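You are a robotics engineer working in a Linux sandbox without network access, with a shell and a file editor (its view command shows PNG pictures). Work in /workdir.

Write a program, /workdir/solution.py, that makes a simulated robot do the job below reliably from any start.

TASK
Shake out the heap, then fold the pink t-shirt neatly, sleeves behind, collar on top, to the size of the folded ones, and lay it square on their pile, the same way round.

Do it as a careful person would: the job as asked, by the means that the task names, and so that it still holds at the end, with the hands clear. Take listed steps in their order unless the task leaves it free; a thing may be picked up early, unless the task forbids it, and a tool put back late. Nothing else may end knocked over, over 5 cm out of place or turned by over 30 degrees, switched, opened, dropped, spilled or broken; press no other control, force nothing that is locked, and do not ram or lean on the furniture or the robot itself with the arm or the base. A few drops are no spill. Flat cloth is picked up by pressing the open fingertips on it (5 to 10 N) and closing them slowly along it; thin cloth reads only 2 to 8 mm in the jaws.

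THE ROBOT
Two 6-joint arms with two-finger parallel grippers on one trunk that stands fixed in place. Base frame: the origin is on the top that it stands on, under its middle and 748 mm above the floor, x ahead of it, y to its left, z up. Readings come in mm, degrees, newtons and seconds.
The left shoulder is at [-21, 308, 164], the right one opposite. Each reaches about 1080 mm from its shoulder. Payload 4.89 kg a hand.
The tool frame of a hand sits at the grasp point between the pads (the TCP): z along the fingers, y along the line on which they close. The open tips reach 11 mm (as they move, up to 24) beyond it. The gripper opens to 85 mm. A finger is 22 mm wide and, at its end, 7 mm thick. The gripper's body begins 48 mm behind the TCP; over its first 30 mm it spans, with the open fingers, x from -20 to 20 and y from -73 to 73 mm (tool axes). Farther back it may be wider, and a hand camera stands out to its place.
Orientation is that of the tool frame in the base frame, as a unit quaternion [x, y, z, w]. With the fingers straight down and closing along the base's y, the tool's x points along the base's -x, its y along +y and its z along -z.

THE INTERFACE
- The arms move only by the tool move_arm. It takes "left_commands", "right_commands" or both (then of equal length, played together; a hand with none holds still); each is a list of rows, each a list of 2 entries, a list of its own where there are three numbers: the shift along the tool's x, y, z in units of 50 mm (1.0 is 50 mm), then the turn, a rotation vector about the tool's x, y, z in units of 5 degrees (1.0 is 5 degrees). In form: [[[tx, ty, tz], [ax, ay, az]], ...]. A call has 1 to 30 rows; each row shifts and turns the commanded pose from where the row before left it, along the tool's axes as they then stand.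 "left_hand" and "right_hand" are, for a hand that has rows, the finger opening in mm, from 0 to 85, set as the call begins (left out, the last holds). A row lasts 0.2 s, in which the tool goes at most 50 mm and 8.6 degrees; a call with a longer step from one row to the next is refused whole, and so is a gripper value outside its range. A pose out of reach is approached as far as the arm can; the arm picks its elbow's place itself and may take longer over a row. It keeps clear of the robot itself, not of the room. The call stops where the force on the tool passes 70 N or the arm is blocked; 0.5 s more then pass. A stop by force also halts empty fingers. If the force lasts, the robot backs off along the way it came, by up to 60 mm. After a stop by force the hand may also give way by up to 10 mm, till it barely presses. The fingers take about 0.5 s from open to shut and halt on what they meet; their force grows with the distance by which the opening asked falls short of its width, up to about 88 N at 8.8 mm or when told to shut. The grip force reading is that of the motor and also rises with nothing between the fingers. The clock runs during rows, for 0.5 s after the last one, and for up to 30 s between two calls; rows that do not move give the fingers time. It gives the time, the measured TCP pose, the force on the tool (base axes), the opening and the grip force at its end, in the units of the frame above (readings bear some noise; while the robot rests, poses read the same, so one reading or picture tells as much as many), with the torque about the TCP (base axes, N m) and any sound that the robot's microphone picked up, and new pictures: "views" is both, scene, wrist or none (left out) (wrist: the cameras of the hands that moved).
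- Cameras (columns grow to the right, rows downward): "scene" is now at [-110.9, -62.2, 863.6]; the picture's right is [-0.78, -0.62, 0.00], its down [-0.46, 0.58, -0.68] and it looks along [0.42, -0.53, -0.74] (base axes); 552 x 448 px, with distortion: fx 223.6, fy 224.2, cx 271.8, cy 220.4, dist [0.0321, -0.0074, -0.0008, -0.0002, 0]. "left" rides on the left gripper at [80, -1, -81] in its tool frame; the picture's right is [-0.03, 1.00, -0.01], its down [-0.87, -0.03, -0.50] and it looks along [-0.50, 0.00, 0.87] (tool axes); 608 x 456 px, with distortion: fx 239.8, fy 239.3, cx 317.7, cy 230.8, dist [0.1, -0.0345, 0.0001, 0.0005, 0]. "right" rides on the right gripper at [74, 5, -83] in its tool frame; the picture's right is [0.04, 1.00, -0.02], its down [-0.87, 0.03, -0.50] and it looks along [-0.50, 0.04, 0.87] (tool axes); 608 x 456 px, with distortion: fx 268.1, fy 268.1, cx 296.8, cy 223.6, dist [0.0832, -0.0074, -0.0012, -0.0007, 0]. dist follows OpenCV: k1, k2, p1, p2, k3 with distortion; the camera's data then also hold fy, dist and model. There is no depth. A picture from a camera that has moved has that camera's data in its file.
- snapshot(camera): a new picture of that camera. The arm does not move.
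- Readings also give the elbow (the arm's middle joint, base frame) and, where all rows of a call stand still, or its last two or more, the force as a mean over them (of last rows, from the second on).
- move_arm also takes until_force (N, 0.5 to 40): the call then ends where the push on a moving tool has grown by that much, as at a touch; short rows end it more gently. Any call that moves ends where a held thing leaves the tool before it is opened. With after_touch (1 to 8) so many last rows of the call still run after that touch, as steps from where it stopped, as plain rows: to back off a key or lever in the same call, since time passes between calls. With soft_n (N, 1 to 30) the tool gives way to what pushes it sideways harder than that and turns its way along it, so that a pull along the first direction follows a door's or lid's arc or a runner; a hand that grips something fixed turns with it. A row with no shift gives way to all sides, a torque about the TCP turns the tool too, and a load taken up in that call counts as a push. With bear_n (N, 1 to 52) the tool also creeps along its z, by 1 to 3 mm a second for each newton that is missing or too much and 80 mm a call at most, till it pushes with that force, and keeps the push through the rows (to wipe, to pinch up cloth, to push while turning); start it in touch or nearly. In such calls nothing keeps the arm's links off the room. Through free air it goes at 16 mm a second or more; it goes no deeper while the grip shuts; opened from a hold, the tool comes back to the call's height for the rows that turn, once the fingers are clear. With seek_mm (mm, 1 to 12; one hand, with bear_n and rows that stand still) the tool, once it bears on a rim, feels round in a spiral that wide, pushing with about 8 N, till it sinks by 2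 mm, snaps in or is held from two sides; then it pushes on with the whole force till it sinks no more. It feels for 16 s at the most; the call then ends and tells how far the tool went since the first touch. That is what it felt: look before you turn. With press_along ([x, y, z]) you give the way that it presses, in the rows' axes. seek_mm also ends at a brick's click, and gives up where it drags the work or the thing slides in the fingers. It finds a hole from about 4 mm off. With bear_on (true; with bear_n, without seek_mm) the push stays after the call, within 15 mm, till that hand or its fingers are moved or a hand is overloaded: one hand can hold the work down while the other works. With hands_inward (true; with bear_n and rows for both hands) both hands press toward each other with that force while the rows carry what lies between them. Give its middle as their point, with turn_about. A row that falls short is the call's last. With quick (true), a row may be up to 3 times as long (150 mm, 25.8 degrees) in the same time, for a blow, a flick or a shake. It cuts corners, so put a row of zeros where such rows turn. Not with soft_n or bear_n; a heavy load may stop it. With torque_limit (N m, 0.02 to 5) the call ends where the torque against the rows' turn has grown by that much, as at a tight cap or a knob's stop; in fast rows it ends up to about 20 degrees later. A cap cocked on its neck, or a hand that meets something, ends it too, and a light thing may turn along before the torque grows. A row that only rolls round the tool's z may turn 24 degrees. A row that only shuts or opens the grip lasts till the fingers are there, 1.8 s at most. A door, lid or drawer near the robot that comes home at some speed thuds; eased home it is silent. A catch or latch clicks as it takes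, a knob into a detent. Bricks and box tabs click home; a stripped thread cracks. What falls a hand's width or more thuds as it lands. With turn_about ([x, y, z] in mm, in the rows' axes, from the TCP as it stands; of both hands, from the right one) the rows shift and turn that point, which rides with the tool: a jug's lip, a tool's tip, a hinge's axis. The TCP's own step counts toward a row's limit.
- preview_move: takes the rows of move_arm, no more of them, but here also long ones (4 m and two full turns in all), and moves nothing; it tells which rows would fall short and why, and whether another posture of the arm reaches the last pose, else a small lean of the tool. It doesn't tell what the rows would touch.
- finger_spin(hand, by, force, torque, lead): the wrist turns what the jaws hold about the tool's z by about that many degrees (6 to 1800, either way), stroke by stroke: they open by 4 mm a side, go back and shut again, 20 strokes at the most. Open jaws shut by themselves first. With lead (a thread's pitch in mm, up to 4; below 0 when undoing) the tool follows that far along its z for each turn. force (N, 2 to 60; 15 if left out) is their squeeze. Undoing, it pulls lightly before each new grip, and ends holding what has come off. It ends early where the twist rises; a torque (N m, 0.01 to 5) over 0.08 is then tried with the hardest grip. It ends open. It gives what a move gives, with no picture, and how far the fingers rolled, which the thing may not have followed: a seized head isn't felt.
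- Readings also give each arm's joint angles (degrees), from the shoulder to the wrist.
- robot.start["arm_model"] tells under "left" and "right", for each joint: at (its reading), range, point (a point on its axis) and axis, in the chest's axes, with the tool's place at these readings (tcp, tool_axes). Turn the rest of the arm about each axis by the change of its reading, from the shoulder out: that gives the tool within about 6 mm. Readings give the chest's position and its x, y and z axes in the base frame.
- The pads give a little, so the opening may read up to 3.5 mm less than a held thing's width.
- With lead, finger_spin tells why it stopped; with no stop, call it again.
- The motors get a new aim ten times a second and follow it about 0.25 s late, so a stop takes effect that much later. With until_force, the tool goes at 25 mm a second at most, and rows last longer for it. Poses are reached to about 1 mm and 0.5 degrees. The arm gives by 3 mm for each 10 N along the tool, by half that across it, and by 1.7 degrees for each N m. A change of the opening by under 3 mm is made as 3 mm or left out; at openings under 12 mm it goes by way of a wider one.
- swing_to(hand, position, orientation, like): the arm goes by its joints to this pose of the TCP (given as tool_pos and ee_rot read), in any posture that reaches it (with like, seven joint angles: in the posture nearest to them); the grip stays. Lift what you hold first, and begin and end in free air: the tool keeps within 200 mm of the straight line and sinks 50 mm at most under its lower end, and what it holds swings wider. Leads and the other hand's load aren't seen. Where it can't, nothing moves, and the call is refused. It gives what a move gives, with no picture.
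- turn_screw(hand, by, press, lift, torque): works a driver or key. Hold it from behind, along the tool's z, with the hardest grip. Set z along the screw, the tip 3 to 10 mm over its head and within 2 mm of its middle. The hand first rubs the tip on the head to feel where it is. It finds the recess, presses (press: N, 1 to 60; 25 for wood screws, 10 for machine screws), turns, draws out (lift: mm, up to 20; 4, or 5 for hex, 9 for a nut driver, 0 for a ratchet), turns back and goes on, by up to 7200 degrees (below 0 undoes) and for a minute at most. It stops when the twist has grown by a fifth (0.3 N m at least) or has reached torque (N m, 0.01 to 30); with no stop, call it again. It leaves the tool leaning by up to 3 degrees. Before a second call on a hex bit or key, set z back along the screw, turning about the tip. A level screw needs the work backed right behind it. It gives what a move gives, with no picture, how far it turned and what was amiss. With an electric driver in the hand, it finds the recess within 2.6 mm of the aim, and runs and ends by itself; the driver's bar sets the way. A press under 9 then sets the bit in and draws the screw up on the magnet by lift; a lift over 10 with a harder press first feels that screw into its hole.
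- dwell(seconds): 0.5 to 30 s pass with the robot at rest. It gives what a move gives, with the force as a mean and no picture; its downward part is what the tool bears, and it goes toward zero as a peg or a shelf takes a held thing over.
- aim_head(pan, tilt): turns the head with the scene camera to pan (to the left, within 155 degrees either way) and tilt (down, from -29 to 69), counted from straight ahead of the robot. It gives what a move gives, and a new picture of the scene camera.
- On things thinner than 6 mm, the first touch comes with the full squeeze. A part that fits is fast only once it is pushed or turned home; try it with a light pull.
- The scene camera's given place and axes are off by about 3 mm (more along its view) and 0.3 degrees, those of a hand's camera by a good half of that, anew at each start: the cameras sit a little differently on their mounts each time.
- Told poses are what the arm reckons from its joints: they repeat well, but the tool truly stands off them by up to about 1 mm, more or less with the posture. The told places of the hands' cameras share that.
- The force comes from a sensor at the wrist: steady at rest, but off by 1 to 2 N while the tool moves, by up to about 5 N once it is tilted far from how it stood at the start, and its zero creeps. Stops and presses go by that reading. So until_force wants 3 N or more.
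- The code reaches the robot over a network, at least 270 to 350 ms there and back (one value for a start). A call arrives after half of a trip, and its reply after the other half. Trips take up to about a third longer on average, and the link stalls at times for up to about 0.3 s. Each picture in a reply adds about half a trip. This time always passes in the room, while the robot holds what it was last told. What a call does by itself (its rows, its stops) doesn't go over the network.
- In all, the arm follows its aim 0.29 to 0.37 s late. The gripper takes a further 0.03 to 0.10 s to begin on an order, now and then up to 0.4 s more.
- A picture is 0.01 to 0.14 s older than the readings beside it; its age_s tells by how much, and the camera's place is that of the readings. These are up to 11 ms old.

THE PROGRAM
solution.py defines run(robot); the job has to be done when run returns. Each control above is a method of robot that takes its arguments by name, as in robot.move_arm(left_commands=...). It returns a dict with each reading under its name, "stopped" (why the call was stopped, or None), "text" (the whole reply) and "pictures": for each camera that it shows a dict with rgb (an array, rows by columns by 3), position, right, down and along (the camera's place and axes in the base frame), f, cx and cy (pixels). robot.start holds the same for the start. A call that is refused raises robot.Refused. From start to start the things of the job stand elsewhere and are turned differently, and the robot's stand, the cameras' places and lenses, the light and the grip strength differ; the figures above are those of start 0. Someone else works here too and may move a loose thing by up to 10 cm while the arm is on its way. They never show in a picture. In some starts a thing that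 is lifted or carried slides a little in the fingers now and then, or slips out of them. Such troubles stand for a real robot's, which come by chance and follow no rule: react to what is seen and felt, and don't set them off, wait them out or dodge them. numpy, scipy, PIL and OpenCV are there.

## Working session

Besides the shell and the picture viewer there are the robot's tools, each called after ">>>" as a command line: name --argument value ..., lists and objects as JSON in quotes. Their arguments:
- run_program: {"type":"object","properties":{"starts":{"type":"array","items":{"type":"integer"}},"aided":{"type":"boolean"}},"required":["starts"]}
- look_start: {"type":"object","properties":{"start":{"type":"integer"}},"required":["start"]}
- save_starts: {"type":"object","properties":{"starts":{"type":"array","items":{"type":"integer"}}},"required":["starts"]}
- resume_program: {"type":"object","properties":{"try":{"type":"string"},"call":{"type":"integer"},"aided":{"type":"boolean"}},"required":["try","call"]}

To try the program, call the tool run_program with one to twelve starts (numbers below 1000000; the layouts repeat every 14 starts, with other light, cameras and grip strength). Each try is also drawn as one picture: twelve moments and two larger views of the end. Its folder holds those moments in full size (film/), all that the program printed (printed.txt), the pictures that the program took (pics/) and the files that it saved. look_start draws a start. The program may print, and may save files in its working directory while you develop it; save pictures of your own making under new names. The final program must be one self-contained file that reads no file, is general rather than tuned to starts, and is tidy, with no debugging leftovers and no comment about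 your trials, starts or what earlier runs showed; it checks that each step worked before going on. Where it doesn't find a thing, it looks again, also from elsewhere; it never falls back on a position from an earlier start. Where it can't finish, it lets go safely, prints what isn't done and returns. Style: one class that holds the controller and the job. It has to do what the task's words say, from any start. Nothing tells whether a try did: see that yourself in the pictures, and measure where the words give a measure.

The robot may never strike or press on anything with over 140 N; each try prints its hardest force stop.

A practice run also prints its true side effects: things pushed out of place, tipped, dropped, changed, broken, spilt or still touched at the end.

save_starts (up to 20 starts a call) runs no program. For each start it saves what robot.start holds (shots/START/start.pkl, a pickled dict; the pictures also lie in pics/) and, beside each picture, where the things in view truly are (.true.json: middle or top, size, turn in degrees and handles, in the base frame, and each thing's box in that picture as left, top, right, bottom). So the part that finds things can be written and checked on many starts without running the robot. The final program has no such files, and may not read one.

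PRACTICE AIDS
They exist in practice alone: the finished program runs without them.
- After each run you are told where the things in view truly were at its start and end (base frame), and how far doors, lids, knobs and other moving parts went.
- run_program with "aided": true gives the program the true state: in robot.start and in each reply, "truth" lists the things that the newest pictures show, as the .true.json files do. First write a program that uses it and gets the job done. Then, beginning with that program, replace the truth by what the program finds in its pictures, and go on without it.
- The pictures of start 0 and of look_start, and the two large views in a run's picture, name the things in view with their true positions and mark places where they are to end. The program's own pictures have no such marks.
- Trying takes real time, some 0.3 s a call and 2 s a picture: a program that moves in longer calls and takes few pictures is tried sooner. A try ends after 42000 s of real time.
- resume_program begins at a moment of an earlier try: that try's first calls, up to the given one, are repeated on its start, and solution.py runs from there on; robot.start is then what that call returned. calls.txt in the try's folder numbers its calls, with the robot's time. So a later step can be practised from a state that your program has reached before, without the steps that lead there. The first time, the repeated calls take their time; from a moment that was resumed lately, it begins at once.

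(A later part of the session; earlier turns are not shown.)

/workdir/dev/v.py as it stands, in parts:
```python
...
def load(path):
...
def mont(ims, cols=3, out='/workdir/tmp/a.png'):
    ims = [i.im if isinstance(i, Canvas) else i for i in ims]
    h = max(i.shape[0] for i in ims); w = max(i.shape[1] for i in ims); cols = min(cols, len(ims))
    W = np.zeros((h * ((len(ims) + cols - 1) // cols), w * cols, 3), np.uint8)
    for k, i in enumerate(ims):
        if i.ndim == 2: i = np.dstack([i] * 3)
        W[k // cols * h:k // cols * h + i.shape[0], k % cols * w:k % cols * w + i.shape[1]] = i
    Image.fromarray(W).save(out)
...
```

```bash
cd /workdir/dev && for f in sm.py fv.py fake.py dry.py dryall.sh cal.py lib.py st.py pz.py wp.py; do echo "#### $f"; cat $f; done; ls /workdir /workdir/runs 2>/dev/null | head -40
```

```text
#### sm.py
"""sm.py glob: short summary of notes, pinches and troubles"""
import sys,glob,re
for f in sorted(glob.glob(f'/workdir/runs/{sys.argv[1]}/log.txt'),key=lambda f:(f.split('_start')[0],int(re.search(r'start(\d+)',f).group(1)))):
    L=open(f).read().split('\n'); out=[]; inf=float('inf'); nan=float('nan')
    for i,l in enumerate(L):
        m=re.match(r'\[(\d+) t=([\d.]+)',l); n=re.match(r'NOTE (\d+) (\w+) (.*)',l)
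        if m:
            if "_hand': 0" in l:
                g=[re.search(r'(left|right) .* gap ([\d.]+) ([\d.]+)',x) for x in L[i+1:i+3]]
                out.append(f"{m.group(1)}:"+','.join(x.group(2) for x in g if x))
            if 'STOP' in l: out.append(l[l.index('STOP'):][:100])
        elif n:
            d=eval(n.group(3)); t=n.group(2)
            if t=='flat': out.append(f"F{d['flaw']:.0f}")
            elif t=='sleeve': out.append(f"S{d['misfit']:.1f}")
            elif t in('strip','packet'): out.append(f"{t}{d['length']:.0f}")
            elif t=='plan' and d['cost']>400: out.append(f"plan{d['cost']:.0f}")
            elif t not in ('plan','look','hover','pile','side'): out.append(f"[{t} {n.group(3)[:110]}]")
        elif 'TEXT' in l or re.match(r'\S*(Error|Mishap|GiveUp|Moved)',l): out.append('<'+l.strip().replace('out of reach, approached as far as the arm can','OOR').replace('<run_path>.','')[:90]+'>')
    print(f.split('/')[-2],' '.join(out))
#### fv.py
"""fv.py run...: last pile view with the pile's outline"""
from v import *
ims=[]
mm=float(os.environ.get('MM',0.9))
for a in sys.argv[1:]:
  for r in sorted(glob.glob(f'/workdir/runs/{a}')):
    fs=sorted(glob.glob(r+'/n*view.pkl'))
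    if not fs: continue
    d=pickle.load(open(fs[-1],'rb')); s=d['state']; p=s['pile']
    if int(os.path.basename(fs[-1])[1:4])<int(os.environ.get('MIN',20)): continue
    m=to_world(p['frame'],[-110,0])
    c=Canvas(d['pics'][int(os.environ.get('K',0))],s['floor']+float(os.environ.get('Z',50)),x=(m[0]-200*mm,m[0]+200*mm),y=(m[1]-200*mm,m[1]+200*mm),mm=mm)
    c.line(to_world(p['frame'],FOLDED*p['size']))
    for t in d['truth'] or []:
        if 'pink' in t['name']:
            for i,q in enumerate(t.get('own_corners',[])): c.dot(q,(255,255,0),str(i),2)
    c.text(r.split('/')[-1]); ims.append(c)
mont(ims,int(os.environ.get('COLS',3)))
#### fake.py
"""A kinematic stand-in for the robot, to catch crashes and bad rows offline."""
from v import *
class Fake:
    class Refused(Exception): pass
    def __init__(s, k=1):
        s.start = pickle.load(open(f'/workdir/shots/{k}/start.pkl', 'rb')); s.r = dict(s.start); s.t = 0; s.job = None
    def move_arm(s, **o):
        r = dict(s.r)
        hs = [h for h in HANDS if h + '_commands' in o]
        st = {h: [np.array(r[h + '_tool_pos'], float), Rotation.from_quat(r[h + '_ee_rot'])] for h in HANDS}
        worst = 0; g = 1e9
        for i in range(len(o[hs[0] + '_commands'])):
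            sp = []
            for h in HANDS:
                if h in hs:
                    t, a = o[h + '_commands'][i]; q = 3 if o.get('quick') else 1
                    assert np.linalg.norm(t) <= q and np.linalg.norm(a) * 5 <= 8.6 * q, (t, a)
                    st[h][0] = st[h][0] + st[h][1].apply(np.array(t) * 50); st[h][1] = st[h][1] * Rotation.from_rotvec(np.array(a) * 5, degrees=True)
                r[h + '_tool_pos'] = st[h][0].tolist(); r[h + '_ee_rot'] = st[h][1].as_quat().tolist()
                s.job.reading = r; p = s.job.pose(h); sh = arm_shape(h, p)
                if sh is not None: r[h + '_joint angles'] = np.insert(sh[0], 2, 0).tolist()
                w, b = s.job.strain(h, p); sp.append(b)
                if w > worst: worst, at = w, (h, p, sh and sh[0])
            g = min(g, gap(*sp))
        for h in hs:
            if h + '_hand' in o: r[h + '_finger_gap'] = max(o[h + '_hand'], 3)
        for h in hs: r[h + '_contact_force'] = [0, 0, o.get('bear_n', 0)]
        if worst > 1 or g < 28: print('   WARN', sys._getframe(3).f_code.co_name, sys._getframe(4).f_code.co_name, round(worst), round(g), at if worst else '')
        s.r = r
        return r
def job(k):
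    class J(ShirtFolder):
        def note(s, tag, **kw):
            if tag == 'plan': 
                print('   plan', sys._getframe(2).f_code.co_name, round(kw['cost']))
                if os.environ.get('V') and kw['paths']: print(np.hstack(list(kw['paths'].values())).round().astype(int))
            elif tag == 'place': print('   place', kw)
    f = Fake(k); j = J(f); f.job = j
    c = f'/workdir/tmp/layout{k}.pkl'
    if os.path.exists(c):
        j.table, j.pile, heap = pickle.load(open(c, 'rb')); return j, heap
    d = f'/workdir/runs/004_start{k}' if 0 < k < 13 else f'/workdir/runs/008_start{k}'
    Pp = [load(sorted(glob.glob(f'{d}/pics/00[12]_{h}.png'))[0]) for h in HANDS]
    j.table = find_table(Pp, -4); j.pile = find_pile(Pp[:1], 24, j.top(), vec(1, 1))
    heap = j.pink_in(Pp); pickle.dump((j.table, j.pile, heap), open(c, 'wb'))
    return j, heap
#### dry.py
from fake import *
def cl(frame, poly):
    ring = resample(to_world(frame, poly), CELL); return dict(outline=ring, middle=ring.mean(0), whole=True, area=1e5, print=0, mask=fill(ring))
box = lambda a, b, c, d: np.array([[a, c], [b, c], [b, d], [a, d]], float)
P.update(eval(os.environ.get('PP', '{}')))
for k in map(int, sys.argv[1:]):
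    t0 = time.time()
    j, heap = job(k); now = [heap]
    j.pink_in = lambda *a: now[0]
    j.pictures = lambda: []
    j.place = f = j.choose_place(); print('start', k, j.pile['frame'], f); j.shirt = heap['middle']
    try:
        if not os.environ.get('END'):
            j.travel(dict(zip(HANDS, LOOKOUTS[0])))
            j.feel_table(heap); j.floor = -4; j.view_pile()
            j.look(); j.draw_out(heap); m = j.shirt; j.look()
            fr = vec(m + [-110, 100], 150); now[0] = cl(f, SPREAD)
            j.shake_out(heap, [(to_world(fr, p), 150, vec(*p)) for p in ((-35, 130), (-18, -92))], f, True, 17); j.look()
            j.shake_out(heap, [(to_world(f, p), f[2] + t, vec(*p)) for p, t in (((-56, 163), 30), ((-56, -163), -10))], f, bool(os.environ.get('FLIP')), 17); j.look()
            j.shake_out(heap, hem_holds(now[0]['outline'], f[2], 36), vec(to_world(f, [-430, 0]), f[2] + 180), False, 22); j.look()
            j.angle = f[2]
            c = now[0]; now[0] = cl(f, np.minimum(SPREAD, [999, 88]) + [0, 13]); j.fold_side(c, 1)
            c = now[0]; now[0] = cl(f, box(-430, -7, -83, 93)); j.fold_side(c, -1)
        else:
            j.angle = f[2]; now[0] = cl(f, box(-430, -7, -83, 93)); j.shirt = now[0]['middle']; j.look()
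        c = now[0]; now[0] = cl(f, box(-422, -210, -83, 93)); j.fold_in_half(c)
        j.view_pile(); j.look()
        j.stack(now[0]); j.look(); j.view_pile()
    except Mishap as e: print('   MISHAP', e)
    print('  time', round(time.time() - t0))
#### dryall.sh
#!/bin/bash
cd /workdir/dev; export OMP_NUM_THREADS=1; (python3 dry.py 0 1 2 3 4 5 6 > /workdir/tmp/o1 2>&1 &  python3 dry.py 7 8 9 10 11 12 13 > /workdir/tmp/o2 2>&1; wait); bash dsum.sh
#### cal.py
from v import *
import re,collections
B=[];OK=[]
for f in sorted(glob.glob('/workdir/runs/015*/prev.pkl')):
    k=int(re.search(r'start(\d+)',f).group(1))
    for tr,t in pickle.load(open(f,'rb')):
        ms=[(int(m.group(2)),m.group(1),m.group(3),float(m.group(4))) for m in re.finditer(r'(left|right) hand would fall short.*?\(row (\d+): (.*?); short by ([\d.]+)',t)]
        if not ms: OK.append((k,tr,29)); continue
        n,h,why,d=min(ms); OK.append((k,tr,n-2))
        if n<6: continue
        st=np.linalg.norm((tr[h][n]-tr[h][n-1])[:3]); s=n-min(d/max(st,1e-3),3)
        B.append((k,h,why,{g:interpolate.interp1d(np.arange(30),q,axis=0)(s) for g,q in tr.items()}))
NI=['foot']*3+['sh']*3+['up']*8+['el']*3; NO=['fore']*8+['w1']*3+['body']*5+['tip']*2+['link']*3+['cam']*2
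def near(a,b,na,nb):
    D=distance.cdist(a[:,:3],b[:,:3])-a[:,3:]-b[:,3]; i,j=np.unravel_index(D.argmin(),D.shape); return D[i,j],na[i],nb[j]
if __name__=='__main__':
    R=collections.defaultdict(list)
    for k,h,why,p in B:
        S={g:arm_shape(g,q) for g,q in p.items()}
        if S[h] is None: continue
        j,i,o=S[h]
        if 'body' in why:
            r=min(near(o[8:],i[:-3],NO[8:],NI),near(np.vstack([i,o]),TRUNK,NI+NO,[f'T{n}' for n in range(30)]))
            R[h,'body',r[1],r[2]].append(r[0])
        elif 'other' in why:
            r=near(np.vstack(S['left'][1:]),np.vstack(S['right'][1:]),NI+NO,NI+NO); R['other',r[1],r[2]].append(r[0])
        else: R[h,why[:24]].append(j[{'1':0,'2':1,'4':2,'5':3,'6':4,'7':5}.get(why[6],0)])
    for k,v in sorted(R.items()): print(k,len(v),np.percentile(v,[0,25,50,75,100]).round())
#### lib.py
import time, pickle, json
import numpy as np
import cv2
from scipy.spatial.transform import Rotation as Rot, Slerp
np.set_printoptions(precision=1, suppress=True, linewidth=160)
_print = print
def say(*a):
    with open("log.txt", "a") as f:
        _print(*a, file=f)
def say_truth(r):
    for t in r.get("truth", []) or []:
        if "pink" in t["name"]:
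            f = lambda v: np.round(v).astype(int).tolist()
            say("      T c", f(t["centre"]), "own", f(t.get("own_corners", [])), "neck", f(t.get("neck", [])), "open", t.get("lies_open"), "top", t["top_z"], {k: v for k, v in t.items() if k not in ("name", "centre", "own_corners", "neck", "lies_open", "top_z", "box", "corners")})
HANDS = ("left", "right")
DOWN = np.diag([-1.0, 1.0, -1.0])

def rot(axis, deg):
    return Rot.from_euler(axis, deg, degrees=True).as_matrix()

def down(yaw=0.0, pitch=0.0, roll=0.0):
    """pitch > 0 swings the fingertips toward the camera's side."""
    return rot("z", yaw) @ rot("y", pitch) @ rot("x", roll) @ DOWN

def V(*a):
    return np.array(a, float)

def ik(h, p, R):
    s = 1.0 if h == "right" else -1.0
    z = R[:, 2]
    w = p - 242 * z - V(60, -420 * s, 164)
    d = np.hypot(w[0], w[1])
    if d < 135: return None
    phi = np.arctan2(w[1], w[0]) - s * np.arcsin(134 / d)
    out, n = V(np.cos(phi), np.sin(phi), 0), V(-np.sin(phi), np.cos(phi), 0)
    a = np.cross(z, n); a /= np.linalg.norm(a)
    r, hh = (w - 100 * a) @ out, w[2] - 100 * a[2]
    c = (r * r + hh * hh - 425 ** 2 - 392 ** 2) / (2 * 425 * 392)
    if abs(c) > 1: return None
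    e = np.arccos(c)
    j2 = np.arctan2(r, hh) - np.arctan2(392 * np.sin(e), 425 + 392 * c)
    j7 = s * np.arctan2(np.cross(-a, R[:, 0]) @ z, -a @ R[:, 0])
    return np.degrees([s * phi, j2, e, j2 + e + np.arctan2(a[2], a @ out), np.arccos(s * z @ n), j7])

class Cam:
    def __init__(s, pic):
        s.rgb = np.asarray(pic["rgb"])
        s.p = np.array(pic["position"], float)
        s.R = np.array([pic["right"], pic["down"], pic["along"]], float)
        s.K = np.array([[pic["f"], 0, pic["cx"]], [0, pic.get("fy", pic["f"]), pic["cy"]], [0, 0, 1.0]])
        s.dist = np.array(pic.get("dist", np.zeros(5)), float)
    def project(s, P):
        q = (np.asarray(P, float) - s.p) @ s.R.T
        z = np.maximum(q[..., 2], 1e-6)
        x, y = q[..., 0] / z, q[..., 1] / z
        r2 = x * x + y * y
        bad = r2 > 3.2
        k1, k2, p1, p2, k3 = s.dist
        g = 1 + r2 * (k1 + r2 * (k2 + r2 * k3))
        u = s.K[0, 0] * (x * g + 2 * p1 * x * y + p2 * (r2 + 2 * x * x)) + s.K[0, 2]
        v = s.K[1, 1] * (y * g + p1 * (r2 + 2 * y * y) + 2 * p2 * x * y) + s.K[1, 2]
        return np.stack([np.where(bad, -1e4, u), np.where(bad, -1e4, v)], -1)
    def rays(s, uv):
        uv = np.asarray(uv, float)
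        n = cv2.undistortPointsIter(uv.reshape(-1, 1, 2), s.K, s.dist, None, None, (3, 30, 1e-6)).reshape(-1, 2)
        d = np.c_[n, np.ones(len(n))] @ s.R
        return (d / np.linalg.norm(d, axis=1)[:, None]).reshape(uv.shape[:-1] + (3,))
    def on_plane(s, uv, z):
        d = s.rays(uv)
        return s.p + d * ((z - s.p[2]) / d[..., 2:3])

class Base:
    def __init__(s, robot):
        s.robot = robot
        s.last = robot.start
        s.t0 = time.time()
        s.n = 0
    def pose(s, h):
        return np.array(s.last[h + "_tool_pos"], float), Rot.from_quat(s.last[h + "_ee_rot"]).as_matrix()
    def log(s, tag=""):
        r = s.last
        say(f"[{s.n} t={r['time_s']:.1f} real={time.time()-s.t0:.0f}] {tag} stop={r.get('stopped')}")
        for h in HANDS:
            say("    ", h, r[h + "_tool_pos"], "F", r[h + "_contact_force"], "gap", r[h + "_finger_gap"], r[h + "_finger_force"], "j", r[h + "_joint angles"])
        say_truth(r)
    def call(s, name, tag="", **kw):
        s.last = getattr(s.robot, name)(**kw)
        s.n += 1
        s.log(name + " " + tag)
        return s.last
    def snap(s, cam, tag=""):
        r = s.robot.snapshot(camera=cam)
        s.n += 1
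        say(f"[{s.n}] snap {cam} {tag}")
        say_truth(r)
        return Cam(r["pictures"][cam])
    def play(s, tracks, grip=None, tag="", **kw):
        """tracks: hand -> list of (p, R), one a row."""
        n = len(next(iter(tracks.values())))
        at = {h: s.pose(h) for h in tracks}
        views = kw.pop("views", None)
        for i in range(0, n, 30):
            args = dict(kw)
            for h, tr in tracks.items():
                rows = []
                for p, R in tr[i:i + 30]:
                    p0, R0 = at[h]
                    rows.append([(R0.T @ (p - p0) / 50).tolist(), (Rot.from_matrix(R0.T @ R).as_rotvec(degrees=True) / 5).tolist()])
                    at[h] = (p, R)
                args[h + "_commands"] = rows
                if grip and h in grip:
                    args[h + "_hand"] = grip[h]
            if views and i + 30 >= n:
                args["views"] = views
            r = s.call("move_arm", tag, **args)
            if r["stopped"]:
                break
        return s.last
    def go(s, *legs, step=45.0, turn=8.0, hold=0, **kw):
        """legs: dicts hand -> (p, R) (either may be None), optionally 'step'."""
        hands = [h for h in HANDS if any(h in l for l in legs)]
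        at = {h: s.pose(h) for h in hands}
        tracks = {h: [] for h in hands}
        for leg in legs:
            to = {}
            n = leg.get("rows", 1)
            for h in hands:
                p, R = leg.get(h, (None, None))
                to[h] = (at[h][0] if p is None else np.asarray(p, float), at[h][1] if R is None else R)
                ang = np.degrees(Rot.from_matrix(at[h][1].T @ to[h][1]).magnitude())
                n = max(n, int(np.ceil(max(np.linalg.norm(to[h][0] - at[h][0]) / leg.get("step", step), ang / turn))))
            for h in hands:
                rv = Rot.from_matrix(at[h][1].T @ to[h][1]).as_rotvec()
                for k in range(1, n + 1):
                    tracks[h].append((at[h][0] + (to[h][0] - at[h][0]) * k / n, at[h][1] @ Rot.from_rotvec(rv * k / n).as_matrix()))
            at = to
        for h in hands:
            tracks[h] += [at[h]] * hold
        return s.play(tracks, **kw)
    def grip(s, rows=1, **g):
        kw = {k: g.pop(k) for k in list(g) if k not in HANDS}
        return s.play({h: [s.pose(h)] * rows for h in g}, grip=g, tag="grip", **kw)
#### st.py
"""st.py run : python source restoring the state of the last note of that run"""
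import sys,glob,pickle,numpy as np
f=sorted(glob.glob(f'/workdir/runs/{sys.argv[1]}/n{sys.argv[2] if len(sys.argv)>2 else ""}*.pkl'))[-1]
s=pickle.load(open(f,'rb'))['state']
def lit(v):
    if isinstance(v,dict): return '{'+', '.join(f'{k!r}: {lit(x)}' for k,x in v.items())+'}'
    if isinstance(v,np.ndarray): return f'np.array({v.round(3).tolist()})'
    if isinstance(v,np.generic): return repr(v.item())
    return repr(v)
print('STATE =',lit(s))
#### pz.py
"""pz.py run:call ... : the look before a pinch (call = closing call), with the finger tips drawn"""
from v import *
import re
mm=float(os.environ.get('MM',1.3)); ims=[]
for a in sys.argv[1:]:
    r,n=a.split(':'); n=int(n); r=glob.glob(f'/workdir/runs/{r}')[0].split('/')[-1]
    fs=[f for f in sorted(glob.glob(f'/workdir/runs/{r}/n*look*.pkl')) if int(os.path.basename(f)[1:4])<n]
    d=pickle.load(open(fs[-1],'rb')); k=int(os.path.basename(fs[-1])[1:4])
    L=open(f'/workdir/runs/{r}/log.txt').read().split('\n')
    i=[j for j,l in enumerate(L) if l.startswith(f'[{n} t=')][0]
    hs=[re.search(r'(left|right) (\[.*?\]) .* gap ([\d.]+)',x) for x in L[i+1:i+3]]
    o=d['kw']['cloth']['outline']; m=(o.max(0)+o.min(0))/2
    c=Canvas(d['pics'],d['state']['floor']+4,x=(m[0]-210*mm,m[0]+210*mm),y=(m[1]-210*mm,m[1]+210*mm),mm=mm)
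    if not os.environ.get('NOLINE'): c.line(o)
    T=truths(r).get(k)
    if T is not None and T[1].size:
        for j,p in enumerate(T[1]): c.dot(p,(255,255,0),'',2)
    for h in hs:
        if not h: continue
        p=np.array(eval(h.group(2)),float)
        for s in (1,-1):
            c.line(to_world(vec(p[:2],p[3]),[[-11,18*s],[11,18*s],[11,25*s],[-11,25*s]]),(0,255,255) if float(h.group(3))>0.5 else (255,0,0))
    c.text(f"{r} {n}"); ims.append(c)
mont(ims,int(os.environ.get('COLS',4)))
#### wp.py
"""wrist pictures by call number"""
from v import *
import re
def pics_at(run,n):
    L=open(f'/workdir/runs/{run}/log.txt').read().split('\n')
    i=[j for j,l in enumerate(L) if l.startswith(f'[{n} t=')][0]
    out=[]
    for h in (re.search(r'(left|right) (\[.*?\]) F .* gap ([\d.]+)',x) for x in L[i+1:i+3]):
        if not h: continue
        p=np.array(eval(h.group(2)),float); tcp,ax=tool_frame(p); c=tcp+ax@vec(77,0,-82)
        fs=sorted(glob.glob(f'/workdir/runs/{run}/pics/*_{h.group(1)}.json'))
        f=min(fs[::-1],key=lambda f:np.linalg.norm(np.array(json.load(open(f))['position'])-c))
        d=load(f[:-5]); d['tool']=tcp,ax; d['pose']=p; d['gap']=float(h.group(3)); out.append(d)
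    return out
if __name__=='__main__':
    ims=[]; s=float(os.environ.get('S',0.55))
    for a in sys.argv[1:]:
        r,n=a.split(':')
        for d in pics_at(r,int(n)):
            im=cv2.resize(d['rgb'],None,fx=s,fy=s,interpolation=cv2.INTER_AREA); cv2.putText(im,a,(3,12),0,.4,(0,255,0)); ims.append(im)
    mont(ims,int(os.environ.get('COLS',4)))
/workdir:
__pycache__
dev
pics
runs
shots
solution.py
start0
tmp

/workdir/runs:
002_start1
003_start0
004_start1
004_start10
004_start11
004_start12
004_start2
004_start3
004_start4
004_start5
004_start6
004_start7
004_start8
004_start9
005_start1
005_start2
005_start4
005_start5
005_start7
005_start9
006_start0
006_start1
006_start12
006_start2
006_start3
006_start8
007_start0
007_start1
007_start12
```

```bash
cd /workdir/dev && cat v.py && python3 fv.py '014_start[0247]' && ls /workdir/runs/014_start0 | head -50 && cat /workdir/runs/014_start0/printed.txt | head; python3 sm.py '014*'
```

```text
"""offline helpers on top of the solution's parts"""
import json, glob, time, pickle, sys, os
from PIL import Image
for _f in sorted(glob.glob('/workdir/dev/p[0-9]_*.py')):
    exec(compile(open(_f).read(), _f, 'exec'))
np.set_printoptions(precision=1, suppress=True, linewidth=170)
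def load(path):
    path = path.replace('.png', '')
    if not path.startswith('/'): path = '/workdir/runs/' + path
    rd = lambda f: {k: (np.array(v) if isinstance(v, list) else v) for k, v in json.load(open(f)).items()}
    d = rd(path + '.json'); d['rgb'] = np.array(Image.open(path + '.png').convert('RGB'))
    h = path.split('_')[-1]
    d0 = rd(os.path.dirname(path) + f'/000_{h}.json')
    C = lambda q: np.array([q['right'], q['down'], q['along']]).T
    d['axes'] = C(d) @ C(d0).T @ np.diag([-1., 1, -1])
    d['tcp'] = d['position'] - d['axes'] @ vec(77, 0, -82)
    d['tool'] = d['tcp'], d['axes']
    return d
_project = project
def project(p, q):
    if 'tool' not in p: p['tool'] = p['tcp'], p['axes']
    return _project(p, q)
def rgbmap(p, z):
    u, v, s = project(p, np.dstack([MAP, np.full(MAP.shape[:2], z)]))
    im = cv2.remap(p['rgb'], u, v, cv2.INTER_CUBIC); im[~s] //= 2
    return im
class Canvas:
    def __init__(s, p, z, x=(-150, 800), y=(-750, 750), mm=2.0, grid=100):
        s.x, s.y, s.mm = x, y, mm
        X, Y = np.meshgrid(np.arange(*x, mm), np.arange(*y, mm), indexing='ij')
        s.im = None
        for q in (p if isinstance(p, list) else [p]):
            u, v, sh = project(q, np.stack([X, Y, np.full_like(X, z)], -1))
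            im = cv2.remap(q['rgb'], u, v, cv2.INTER_CUBIC)
            d = np.hypot(X - q['position'][0], Y - q['position'][1]) + 1e4 * ~sh
            im[~sh] //= 2
            if s.im is None: s.im, best = im, d
            else: s.im[d < best] = im[d < best]; best = np.minimum(d, best)
        for a in range(-1000, 1000, grid):
            cv2.putText(s.im, str(a), (0, s.px((a, 0))[1] + 3), 0, .33, (255, 255, 255)); cv2.putText(s.im, '|' + str(a), (s.px((0, a))[0], 10), 0, .33, (255, 255, 255))
    def px(s, p): return int(round((p[1] - s.y[0]) / s.mm)), int(round((p[0] - s.x[0]) / s.mm))
    def line(s, pts, col=(0, 255, 0), closed=True):
        cv2.polylines(s.im, [np.array([s.px(p) for p in pts])], closed, col, 1, cv2.LINE_AA); return s
    def dot(s, p, col=(0, 255, 255), t='', r=3):
        cv2.circle(s.im, s.px(p), r, col, -1)
        if t: cv2.putText(s.im, t, s.px(p), 0, .4, (255, 255, 255))
        return s
    def text(s, t, row=0):
        for c, w in (((0, 0, 0), 3), ((255, 255, 255), 1)): cv2.putText(s.im, t, (30, 26 + 14 * row), 0, .42, c, w)
        return s
def mont(ims, cols=3, out='/workdir/tmp/a.png'):
    ims = [i.im if isinstance(i, Canvas) else i for i in ims]
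    h = max(i.shape[0] for i in ims); w = max(i.shape[1] for i in ims); cols = min(cols, len(ims))
    W = np.zeros((h * ((len(ims) + cols - 1) // cols), w * cols, 3), np.uint8)
    for k, i in enumerate(ims):
        if i.ndim == 2: i = np.dstack([i] * 3)
        W[k // cols * h:k // cols * h + i.shape[0], k % cols * w:k % cols * w + i.shape[1]] = i
    Image.fromarray(W).save(out)
def note(run, name):
    return pickle.load(open(sorted(glob.glob(f'/workdir/runs/{run}/n*{name}*.pkl'))[0], 'rb'))
def truths(run):
    import re
    out = {}; n = 0
    for l in open(f'/workdir/runs/{run}/log.txt'):
        m = re.match(r'\[(\d+) t=', l)
        if m: n = int(m.group(1))
        m = re.match(r'\s+T c (\[.*?\]) own (\[.*\]) neck (\[.*?\]) open', l)
        if m: out[n] = [np.array(eval(g)) for g in m.groups()]
    return out
calls.txt
film
film.png
log.txt
n010_pile.pkl
n010_view.pkl
n011_look.pkl
n013_hover.pkl
n019_look.pkl
n020_hover.pkl
n029_look.pkl
n030_hover.pkl
n039_look.pkl
n040_hover.pkl
n048_look.pkl
n049_hover.pkl
n055_look.pkl
n056_hover.pkl
n063_look.pkl
n064_hover.pkl
n071_look.pkl
n072_hover.pkl
n086_view.pkl
pics
printed.txt
solution.py
014_start0 S19.4 16:3.6 S3.0 24:2.0,1.5 F37 34:2.0,1.5 F32 43:2.0,1.5 F8 52:2.0,2.0 60:2.0,2.4 strip416 68:1.5,2.4 packet204 77:3.2,7.1
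014_start1 S19.2 17:3.4 S2.9 25:2.3,1.9 F8 35:1.9,2.3 F16 44:1.9,1.9 F1 54:2.3,2.3 62:1.9,2.3 strip423 70:0.0,2.7 75:4.9 packet223 83:6.8,7.2
014_start2 S18.4 15:2.9 S2.8 23:2.9,2.1 F19 33:2.3,2.1 F15 43:2.1,2.1 F1 52:2.1,2.1 60:2.1,2.1 strip419 67:1.6,2.1 packet205 plan413 74:4.4,8.3 STOP stopped in row 7 (left hand): the arm was blocked (arm near the robot's body); the commanded po <TEXT stops so far: 1> <TEXT stopped in row 7 (left hand): the arm was blocked (arm near the robot's body); the co> <Mishap: stopped in row 7 (left hand): the arm was blocked (arm near the robot's body); the>
014_start3 S19.1 16:2.8 S2.7 24:1.5,2.0 F8 34:2.8,2.4 F37 44:2.0,2.0 F1 53:2.8,2.8 61:2.8,2.0 strip415 68:1.5,2.4 packet215 76:5.2,6.4
014_start4 S18.6 17:2.4 S3.0 26:2.4,1.9 F33 35:1.9,1.7 F17 46:1.7,1.9 F-1 56:1.9,2.4 64:1.9,2.9 strip422 72:1.9,1.7 packet211 81:7.2,4.8
014_start5 S19.3 15:3.2 S2.7 23:2.4,1.5 F20 33:2.0,1.5 F37 42:1.5,1.5 F17 52:2.8,2.0 F18 62:1.3,1.5 <GiveUp: the shirt would not lie flat>
014_start6 S18.5 15:3.7 S2.8 24:2.4,0.0 30:2.7 F20 40:2.4,2.0 F2 50:2.7,2.7 59:2.0,2.0 strip422 66:0.0,1.7 71:2.4 packet215 80:5.1,3.1
014_start7 S19.0 16:3.6 S2.8 23:2.4,2.0 F16 33:2.4,2.4 F25 42:1.5,1.5 F7 51:2.4,2.7 59:2.4,2.4 strip414 66:0.0,0.0 71:2.7,3.6 packet213 79:4.4,6.8 <TEXT left hand OOR: row 13 (row 13: the arm would meet the robot's body; short by 9.0 mm a> <TEXT left hand OOR: row 1 (row 1: the arm would meet the robot's body; short by 19.0 mm an> <TEXT left hand OOR: row 1 (row 1: the arm would meet the robot's body; short by 18.0 mm an> <Mishap: an arm could not reach>
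014_start8 S18.3 17:3.5 S3.1 25:2.7,1.9 F4 35:2.4,1.9 F34 45:1.9,1.9 F3 55:2.4,3.2 63:2.4,2.4 strip427 71:0.0,1.9 76:3.2 packet215 84:1.9,3.5
014_start9 S19.2 17:3.6 S3.0 25:1.5,2.1 F26 34:2.1,2.1 F36 43:2.1,2.1 F16 52:2.5,2.1 F18 62:2.1,2.1 <GiveUp: the shirt would not lie flat>
014_start10 S20.5 15:3.6 S3.1 23:1.5,2.0 F38 33:2.0,2.0 <Mishap: an arm could not reach>
014_start11 S18.8 15:2.5 S2.5 23:2.0,2.0 F43 32:2.0,1.5 <Mishap: an arm could not reach>
```

View /workdir/tmp/a.png

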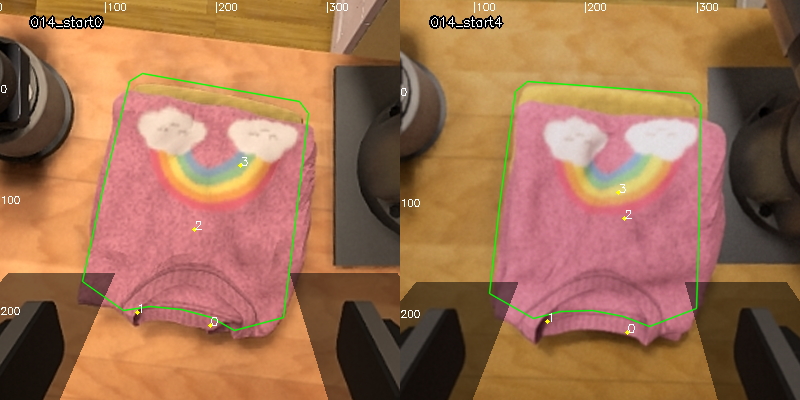

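```bash
cd /workdir/dev && ls old; for r in 007_start0 008_start0 009* 010* 011* 012* 013_start0; do :; done; ls -d /workdir/runs/* | sed 's/.*\///; s/_.*//' | uniq -c | tr '\n' ' '; echo; for n in 006 007 008 009 010 011 012 013; do d=$(ls -d /workdir/runs/${n}_* | head -1); echo "== $d"; grep -A1 -E "def (fold_in_half|stack|half|carry_strip|fold_half)" $d/solution.py | head -8; done
```

```text
p0_head.py
p1_geom.py
p2_vision.py
p3_shapes.py
p5_job.py
pf.py
pz.py
r013
      1 002       1 003      12 004       6 005       6 006      12 007      12 008      12 009       1 010       1 011       1 012      12 013      12 014      12 015 
== /workdir/runs/006_start0
== /workdir/runs/007_start0
== /workdir/runs/008_start0
== /workdir/runs/009_start0
    def stack(self, packet, length, by_fold, flip):
        """Lift the folded shirt by the middle of one end and drape it on the pile."""
== /workdir/runs/010_start12
    def stack(self, packet, length, by_fold, flip):
        """Lift the folded shirt by the middle of one end and drape it on the pile."""
== /workdir/runs/011_start12
    def stack(self, packet, length, by_fold, flip):
        """Lift the folded shirt by the middle of one end and drape it on the pile."""
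== /workdir/runs/012_start12
    def stack(self, packet, length):
        """Lift the folded shirt by the corners of its open end and drape it on the pile."""
== /workdir/runs/013_start0
    def fold_in_half(self, cloth):
        """Lay the collar end over onto the hem."""
--
    def stack(self, cloth):
        """Lift the folded shirt by the corners of its open end and drape it on the pile."""
```

```bash
cd /workdir/dev && cat hf.py; python3 hf.py 2>&1 | tail -30
```

```text
"""hf.py glob: hem and neck in the strip's frame through the half fold"""
from v import *
import re
for r in sorted(glob.glob(f'/workdir/runs/{sys.argv[1]}')):
    L=open(r+'/log.txt').read(); name=r.split('/')[-1]
    m=re.search(r"NOTE (\d+) strip (.*)",L); p=re.search(r"NOTE (\d+) packet (.*)",L)
    if not m or not p: continue
    a,b=int(m.group(1)),int(p.group(1)); s=eval(m.group(2)); q=eval(p.group(2)); f=np.array(s['frame'],float); T=truths(name)
    print(name,'len',s['length'],'packet',q['length'],'fold at',to_frame(f,q['frame'][:2]).round(0))
    for n in range(a,b+1):
        l=re.search(rf"\[{n} t=.*\n(.*)\n(.*)",L)
        if n in (a,b) or "_hand': 0" in l.group(0).split('\n')[0] or n==b-2:
            hs=[to_frame(f,eval(h)[:2]).round(0).tolist() for h in re.findall(r"(?:left|right) (\[.*?\]) F",l.group(0))]
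            print('   ',n,'hem',to_frame(f,T[n][1][:2,:2]).round(0).tolist(),'neck',to_frame(f,T[n][2][:2]).round(0),'hands',hs if n not in (a,b) else '')
Traceback (most recent call last):
  File "/workdir/dev/hf.py", line 4, in <module>
    for r in sorted(glob.glob(f'/workdir/runs/{sys.argv[1]}')):
                                               ~~~~~~~~^^^
IndexError: list index out of range
```

```bash
cd /workdir/dev && sed -n '/def stack/,/^import time/p' /workdir/runs/009_start0/solution.py | head -50; cat x4.py | head -40; echo; cat x5.py | head -30; python3 hf.py '014*' | head -42
```

```text
    def stack(self, packet, length, by_fold, flip):
        """Lift the folded shirt by the middle of one end and drape it on the pile."""
        pile, pile_length = self.pile["frame"], -FOLDED[:, 0].min() * self.pile["size"][0]
        bite = P["carry"]
        outward = packet[2] + 180 * by_fold
        above, on = self.grip_poses(to_world(packet, [0 if by_fold else length - 14, 0]), outward, bite, 8)
        hang = length - bite - 14 * (not by_fold)
        way = pile[2] + 180 * by_fold
        tail = to_world(pile, [-pile_length / 2, 0]) - length / 2 * toward(way)
        yaw = on[3] + wrap(way - outward + 180 * flip)
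        top = self.pile["z"] + 10 + TIP

        def at(along, height, lean=0):
            return vec(tail + along * toward(way), top + height, yaw, lean * toward(way))

        path = [above, on, on + vec(-0.3 * hang * toward(outward), 0.6 * hang, 0, 0, 0),
                on + vec(-0.7 * hang * toward(outward), hang + 110, 0, 0, 0), at(-P["over"] - 20, hang + 60), at(-P["over"], hang + 5),
                at(0.3 * hang, 0.8 * hang, 0.3 * P["tilt"]), at(0.72 * hang, 0.42 * hang, 0.8 * P["tilt"]),
                at(hang + TIP * np.sin(np.radians(P["tilt"])), 12, P["tilt"])]
        paths = self.plan([path + self.parting(path[-1], toward(way))], ["right"])
        self.pinch(paths)
        self.move({"right": paths["right"][2:5]}, step=35.0, views="both")
        self.move({"right": paths["right"][5:-2]}, step=20.0, views="both")
        self.let_go(paths)


import time, pickle, traceback
def run(robot):
    j = Dev(robot)
    k = j.which()
    P.update({0: dict(half="A2", sweep=20),
              1: dict(half="A2", by_fold=False, carry=36, reach=135, sweep=20, lean=30),
              2: dict(half="A1", low=45, lean=60),
              3: dict(half="B1", sweep=-20),
              4: dict(half="A1", by_fold=False, carry=30, end=-20, bite=12),
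              5: dict(half="B1", tilt=30, end=-20, sweep=20, hemgrip=10),
              7: dict(half="A2", carry=34, reach=115, sweep=35, hbite=12, hemgrip=26),
              8: dict(half="A1", hbite=30, peg=22, lean=30),
              9: dict(half="B2", peg=22, sweep=20, reach=135, bite=22, hlean=30),
              12: dict(half="A2", by_fold=False, carry=45, low=45, sweep=20, end=-20, hlean=30),
              13: dict(half="A1", tilt=30, reach=145, low=45, hlean=65),
              15: dict(half="B1", hbite=26, carry=16, reach=135, low=100)}[k])
    say(k, P)
    j.head()
    try:
        heap = j.survey()
        cloth = j.look(heap["middle"])
        cloth = j.look(j.draw_out(cloth))
        misfit, frame = find_sleeve(cloth["outline"])
        for flip in (True, False, False):
            holds = shoulder_holds(cloth["outline"], frame, 118 if flip else P["reach"])
            j.note("shoulders", misfit=misfit, frame=frame, holds=holds)
            cloth = j.look(j.shake_out(holds, flip))
            frame = j.choose_place()
            if cloth["area"] > 132000 and not flip: break
            if np.linalg.norm(cloth["outline"] - frame[:2], axis=1).min() > 45: return
        m, frame = find_hem(cloth["outline"], frame)
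        m2, collar = find_collar(cloth["outline"], frame)
        frame, width = straighten(cloth["outline"], vec(collar[:2], frame[2]), np.arange(-380, -239, 10))
        j.note("flat", m=m, m2=m2, frame=frame, collar=collar, width=width, length=-to_frame(frame, cloth["outline"])[:, 0].min())
        frame = vec(collar[:2], heading(collar[:2] - to_world(frame, [-350, 0])))
        for side in (1, -1):
            ring = cloth["outline"]; local = to_frame(frame, ring)
            cuff = ring[np.argmax(local[:, 1] * side)]
            x = local[(local[:, 1] * side > 90), 0].min() + P["hemgrip"]
            corner = to_world(frame, [x, sides_at(local, x + 10)[(1 - side) // 2]])
            inward = -side * toward(frame[2] + 90)

def run(robot):
    global JAW
    j = Dev(robot); j.__dict__.update(STATE)
    try:
        JAW = 44
        P.update(span=68, tilt=35, carry=34, over=0)
        cloth = j.look(vec(400, 90), 12)
        j.stack(vec(373, -24, 76), 214)
        j.travel({"left": vec(350, 470, 450, -90, 0, 0)})
        j.finals()
    except Exception:
        say(traceback.format_exc())
014_start0 len 416.04 packet 204.0 fold at [198.   4.]
    63 hem [[11.0, -38.0], [5.0, 24.0]] neck [411.  -8.] hands 
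    68 hem [[23.0, -32.0], [17.0, 32.0]] neck [422.  -9.] hands [[412.0, -62.0], [413.0, 66.0]]
    69 hem [[6.0, -33.0], [8.0, 29.0]] neck [ 19. -15.] hands [[15.0, -66.0], [13.0, 62.0]]
    71 hem [[5.0, -32.0], [6.0, 29.0]] neck [  6. -16.] hands 
014_start1 len 423.29 packet 223.06 fold at [203. -13.]
    65 hem [[-1.0, -34.0], [8.0, 21.0]] neck [420.  -3.] hands 
    70 hem [[17.0, -30.0], [28.0, 25.0]] neck [433.   2.] hands [[416.0, -65.0], [419.0, 69.0]]
    75 hem [[32.0, -39.0], [41.0, 17.0]] neck [432.   2.] hands [[416.0, -65.0]]
    76 hem [[11.0, -39.0], [23.0, 16.0]] neck [24.  0.] hands [[16.0, -67.0], [12.0, 67.0]]
    78 hem [[11.0, -39.0], [23.0, 16.0]] neck [-16.  -5.] hands 
014_start2 len 419.04 packet 205.12 fold at [196.  -1.]
    63 hem [[10.0, -44.0], [10.0, 29.0]] neck [413. -13.] hands 
    67 hem [[22.0, -38.0], [24.0, 36.0]] neck [427. -13.] hands [[416.0, -66.0], [413.0, 65.0]]
    68 hem [[3.0, -40.0], [4.0, 38.0]] neck [ 18. -21.] hands [[13.0, -70.0], [16.0, 63.0]]
    70 hem [[3.0, -40.0], [3.0, 37.0]] neck [  2. -23.] hands 
014_start3 len 415.3 packet 214.51 fold at [207.  -1.]
    64 hem [[-7.0, -40.0], [16.0, 32.0]] neck [414.  -6.] hands 
    68 hem [[7.0, -37.0], [31.0, 41.0]] neck [420.  -5.] hands [[412.0, -62.0], [410.0, 63.0]]
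    69 hem [[2.0, -38.0], [24.0, 41.0]] neck [17. -8.] hands [[12.0, -64.0], [15.0, 63.0]]
    71 hem [[3.0, -36.0], [25.0, 41.0]] neck [ 3. -3.] hands 
014_start4 len 422.39 packet 210.54 fold at [203.  -5.]
    67 hem [[3.0, -38.0], [5.0, 26.0]] neck [418.  -1.] hands 
    72 hem [[20.0, -30.0], [25.0, 34.0]] neck [433.  -2.] hands [[419.0, -65.0], [425.0, 66.0]]
    73 hem [[2.0, -29.0], [7.0, 37.0]] neck [6. 1.] hands [[11.0, -67.0], [8.0, 69.0]]
    75 hem [[0.0, -29.0], [7.0, 37.0]] neck [2. 4.] hands 
014_start6 len 421.61 packet 214.78 fold at [203. -14.]
    62 hem [[2.0, -33.0], [11.0, 26.0]] neck [419.  10.] hands 
    66 hem [[18.0, -33.0], [24.0, 23.0]] neck [428.  17.] hands [[414.0, -60.0], [419.0, 73.0]]
    71 hem [[36.0, -45.0], [42.0, 11.0]] neck [429.  15.] hands [[414.0, -59.0]]
    72 hem [[6.0, -41.0], [16.0, 17.0]] neck [8. 9.] hands [[18.0, -65.0], [10.0, 68.0]]
    74 hem [[7.0, -41.0], [16.0, 16.0]] neck [-0.  4.] hands 
014_start7 len 413.81 packet 213.15 fold at [203.   5.]
    62 hem [[-2.0, -18.0], [14.0, 40.0]] neck [406.  -2.] hands 
    66 hem [[12.0, -18.0], [29.0, 42.0]] neck [420.  -1.] hands [[406.0, -62.0], [411.0, 62.0]]
    71 hem [[29.0, -17.0], [44.0, 45.0]] neck [424.  -1.] hands [[407.0, -65.0], [410.0, 61.0]]
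    72 hem [[18.0, -23.0], [30.0, 46.0]] neck [28.  1.] hands [[16.0, -64.0], [12.0, 64.0]]
    74 hem [[17.0, -25.0], [31.0, 45.0]] neck [ -7. -11.] hands 
014_start8 len 426.51 packet 214.58 fold at [207.  -7.]
    66 hem [[3.0, -24.0], [7.0, 18.0]] neck [422.  -2.] hands 
    71 hem [[18.0, -30.0], [21.0, 12.0]] neck [432.   4.] hands [[422.0, -64.0], [421.0, 71.0]]
    76 hem [[41.0, -46.0], [41.0, -5.0]] neck [432.   3.] hands [[422.0, -65.0]]
```

```bash
cd /workdir/dev && S=0.6 COLS=4 python3 wp.py 014_start1:84 014_start1:85 014_start0:78 014_start0:79 014_start7:80 014_start7:81
```

```text
(no output)
```

View /workdir/tmp/a.png

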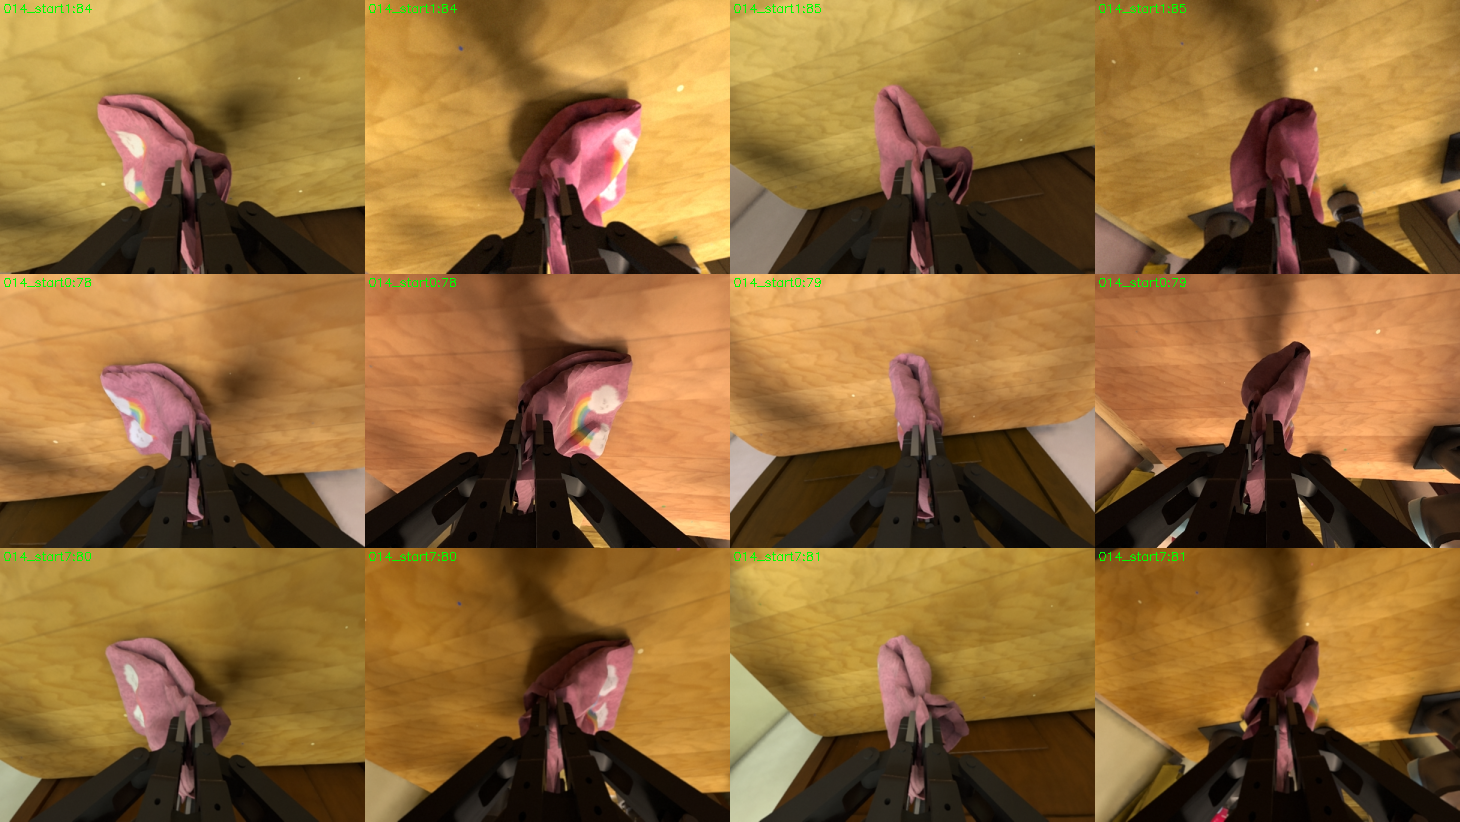

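```bash
cd /workdir/dev && COLS=4 python3 fv.py '014_start[1368]' && cp ../tmp/a.png ../tmp/b.png && K=1 COLS=4 python3 fv.py '014_start[1304]' && python3 -c "
from PIL import Image
a=Image.open('/workdir/tmp/a.png');b=Image.open('/workdir/tmp/b.png');c=Image.new('RGB',(a.width,a.height*2));c.paste(b,(0,0));c.paste(a,(0,a.height));c.save('/workdir/tmp/a.png')"
```

```text
(no output)
```

View /workdir/tmp/a.png

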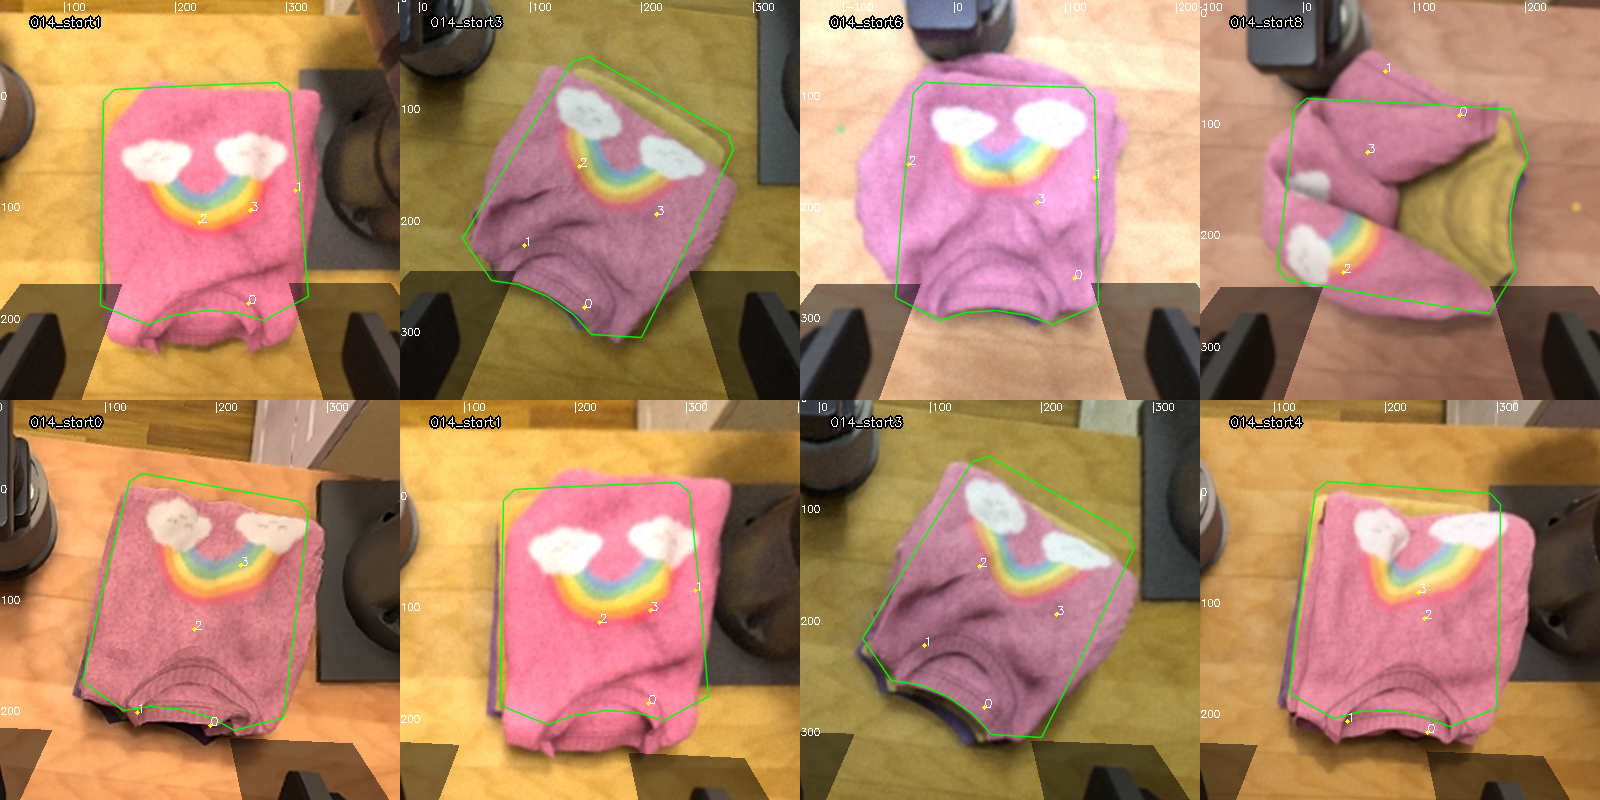

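```bash
cd /workdir/runs && for k in 0 1 2 3 4 7; do echo "start$k: $(awk '/^NOTE .* (flat|side|strip|packet)/{printf "%s:%s ", $3, top} /^      T c/{top=$NF} END{print "end:" top}' 014_start$k/log.txt) $(grep -o "'floor': [-0-9.]*" 014_start$k/log.txt | head -1)"; done; ls 014_start0/film; cd ../dev; python3 - <<'E'
from v import *
d=pickle.load(open('/workdir/runs/014_start0/n086_view.pkl','rb'))
for t in d['truth']: print({k:v for k,v in t.items() if k!='box'})
ims=[]
for k in (0,4):
    d=pickle.load(open(sorted(glob.glob(f'/workdir/runs/014_start{k}/n*view.pkl'))[-1],'rb'))
    ims+=[p['rgb'] for p in d['pics']]
mont(ims,2)
E
```

```text
start0: flat:23.0 flat:19.0 flat:16.0 side:19.0 side:31.0 strip:31.0 packet:30.0 end:67.0 'floor': -6.5
start1: flat:21.0 flat:23.0 flat:19.0 side:21.0 side:37.0 strip:37.0 packet:44.0 end:82.0 'floor': -2.1
start2: flat:23.0 flat:18.0 flat:19.0 side:21.0 side:30.0 strip:30.0 packet:43.0 end:74.0 'floor': -1.9
start3: flat:25.0 flat:18.0 flat:14.0 side:18.0 side:28.0 strip:28.0 packet:34.0 end:80.0 'floor': -4.9
start4: flat:28.0 flat:25.0 flat:22.0 side:27.0 side:26.0 strip:26.0 packet:39.0 end:79.0 'floor': 1.7
start7: flat:18.0 flat:20.0 flat:15.0 side:18.0 side:32.0 strip:32.0 packet:33.0 end:166.0 'floor': -4.9
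00_0s.png
01_16s.png
02_36s.png
03_61s.png
04_81s.png
05_105s.png
06_117s.png
07_146s.png
08_178s.png
09_217s.png
10_259s.png
11_294s.png
{'name': 'pink t-shirt', 'centre': [111.0, 189.0, 43.0], 'corners': [[36.0, 288.0, 52.0], [5.0, 116.0, 44.0], [191.0, 81.0, 53.0], [218.0, 251.0, 48.0]], 'top_z': 67.0, 'own_corners': [[213.0, 196.0, 47.0], [201.0, 130.0, 43.0], [126.0, 181.0, 40.0], [69.0, 223.0, 46.0]], 'lies_open': 0.25, 'neck': [210.0, 181.0, 47.0]}
{'name': 'folded yellow t-shirt', 'centre': [103.0, 186.0, 20.0], 'corners': [[3.0, 274.0, 23.0], [-23.0, 137.0, 22.0], [174.0, 78.0, 23.0], [207.0, 260.0, 6.0]], 'top_z': 31.0}
{'name': 'folded purple t-shirt', 'centre': [108.0, 179.0, 1.0], 'corners': [[12.0, 272.0, 4.0], [-20.0, 136.0, 4.0], [172.0, 68.0, -8.0], [215.0, 249.0, -8.0]], 'top_z': 11.0}
```

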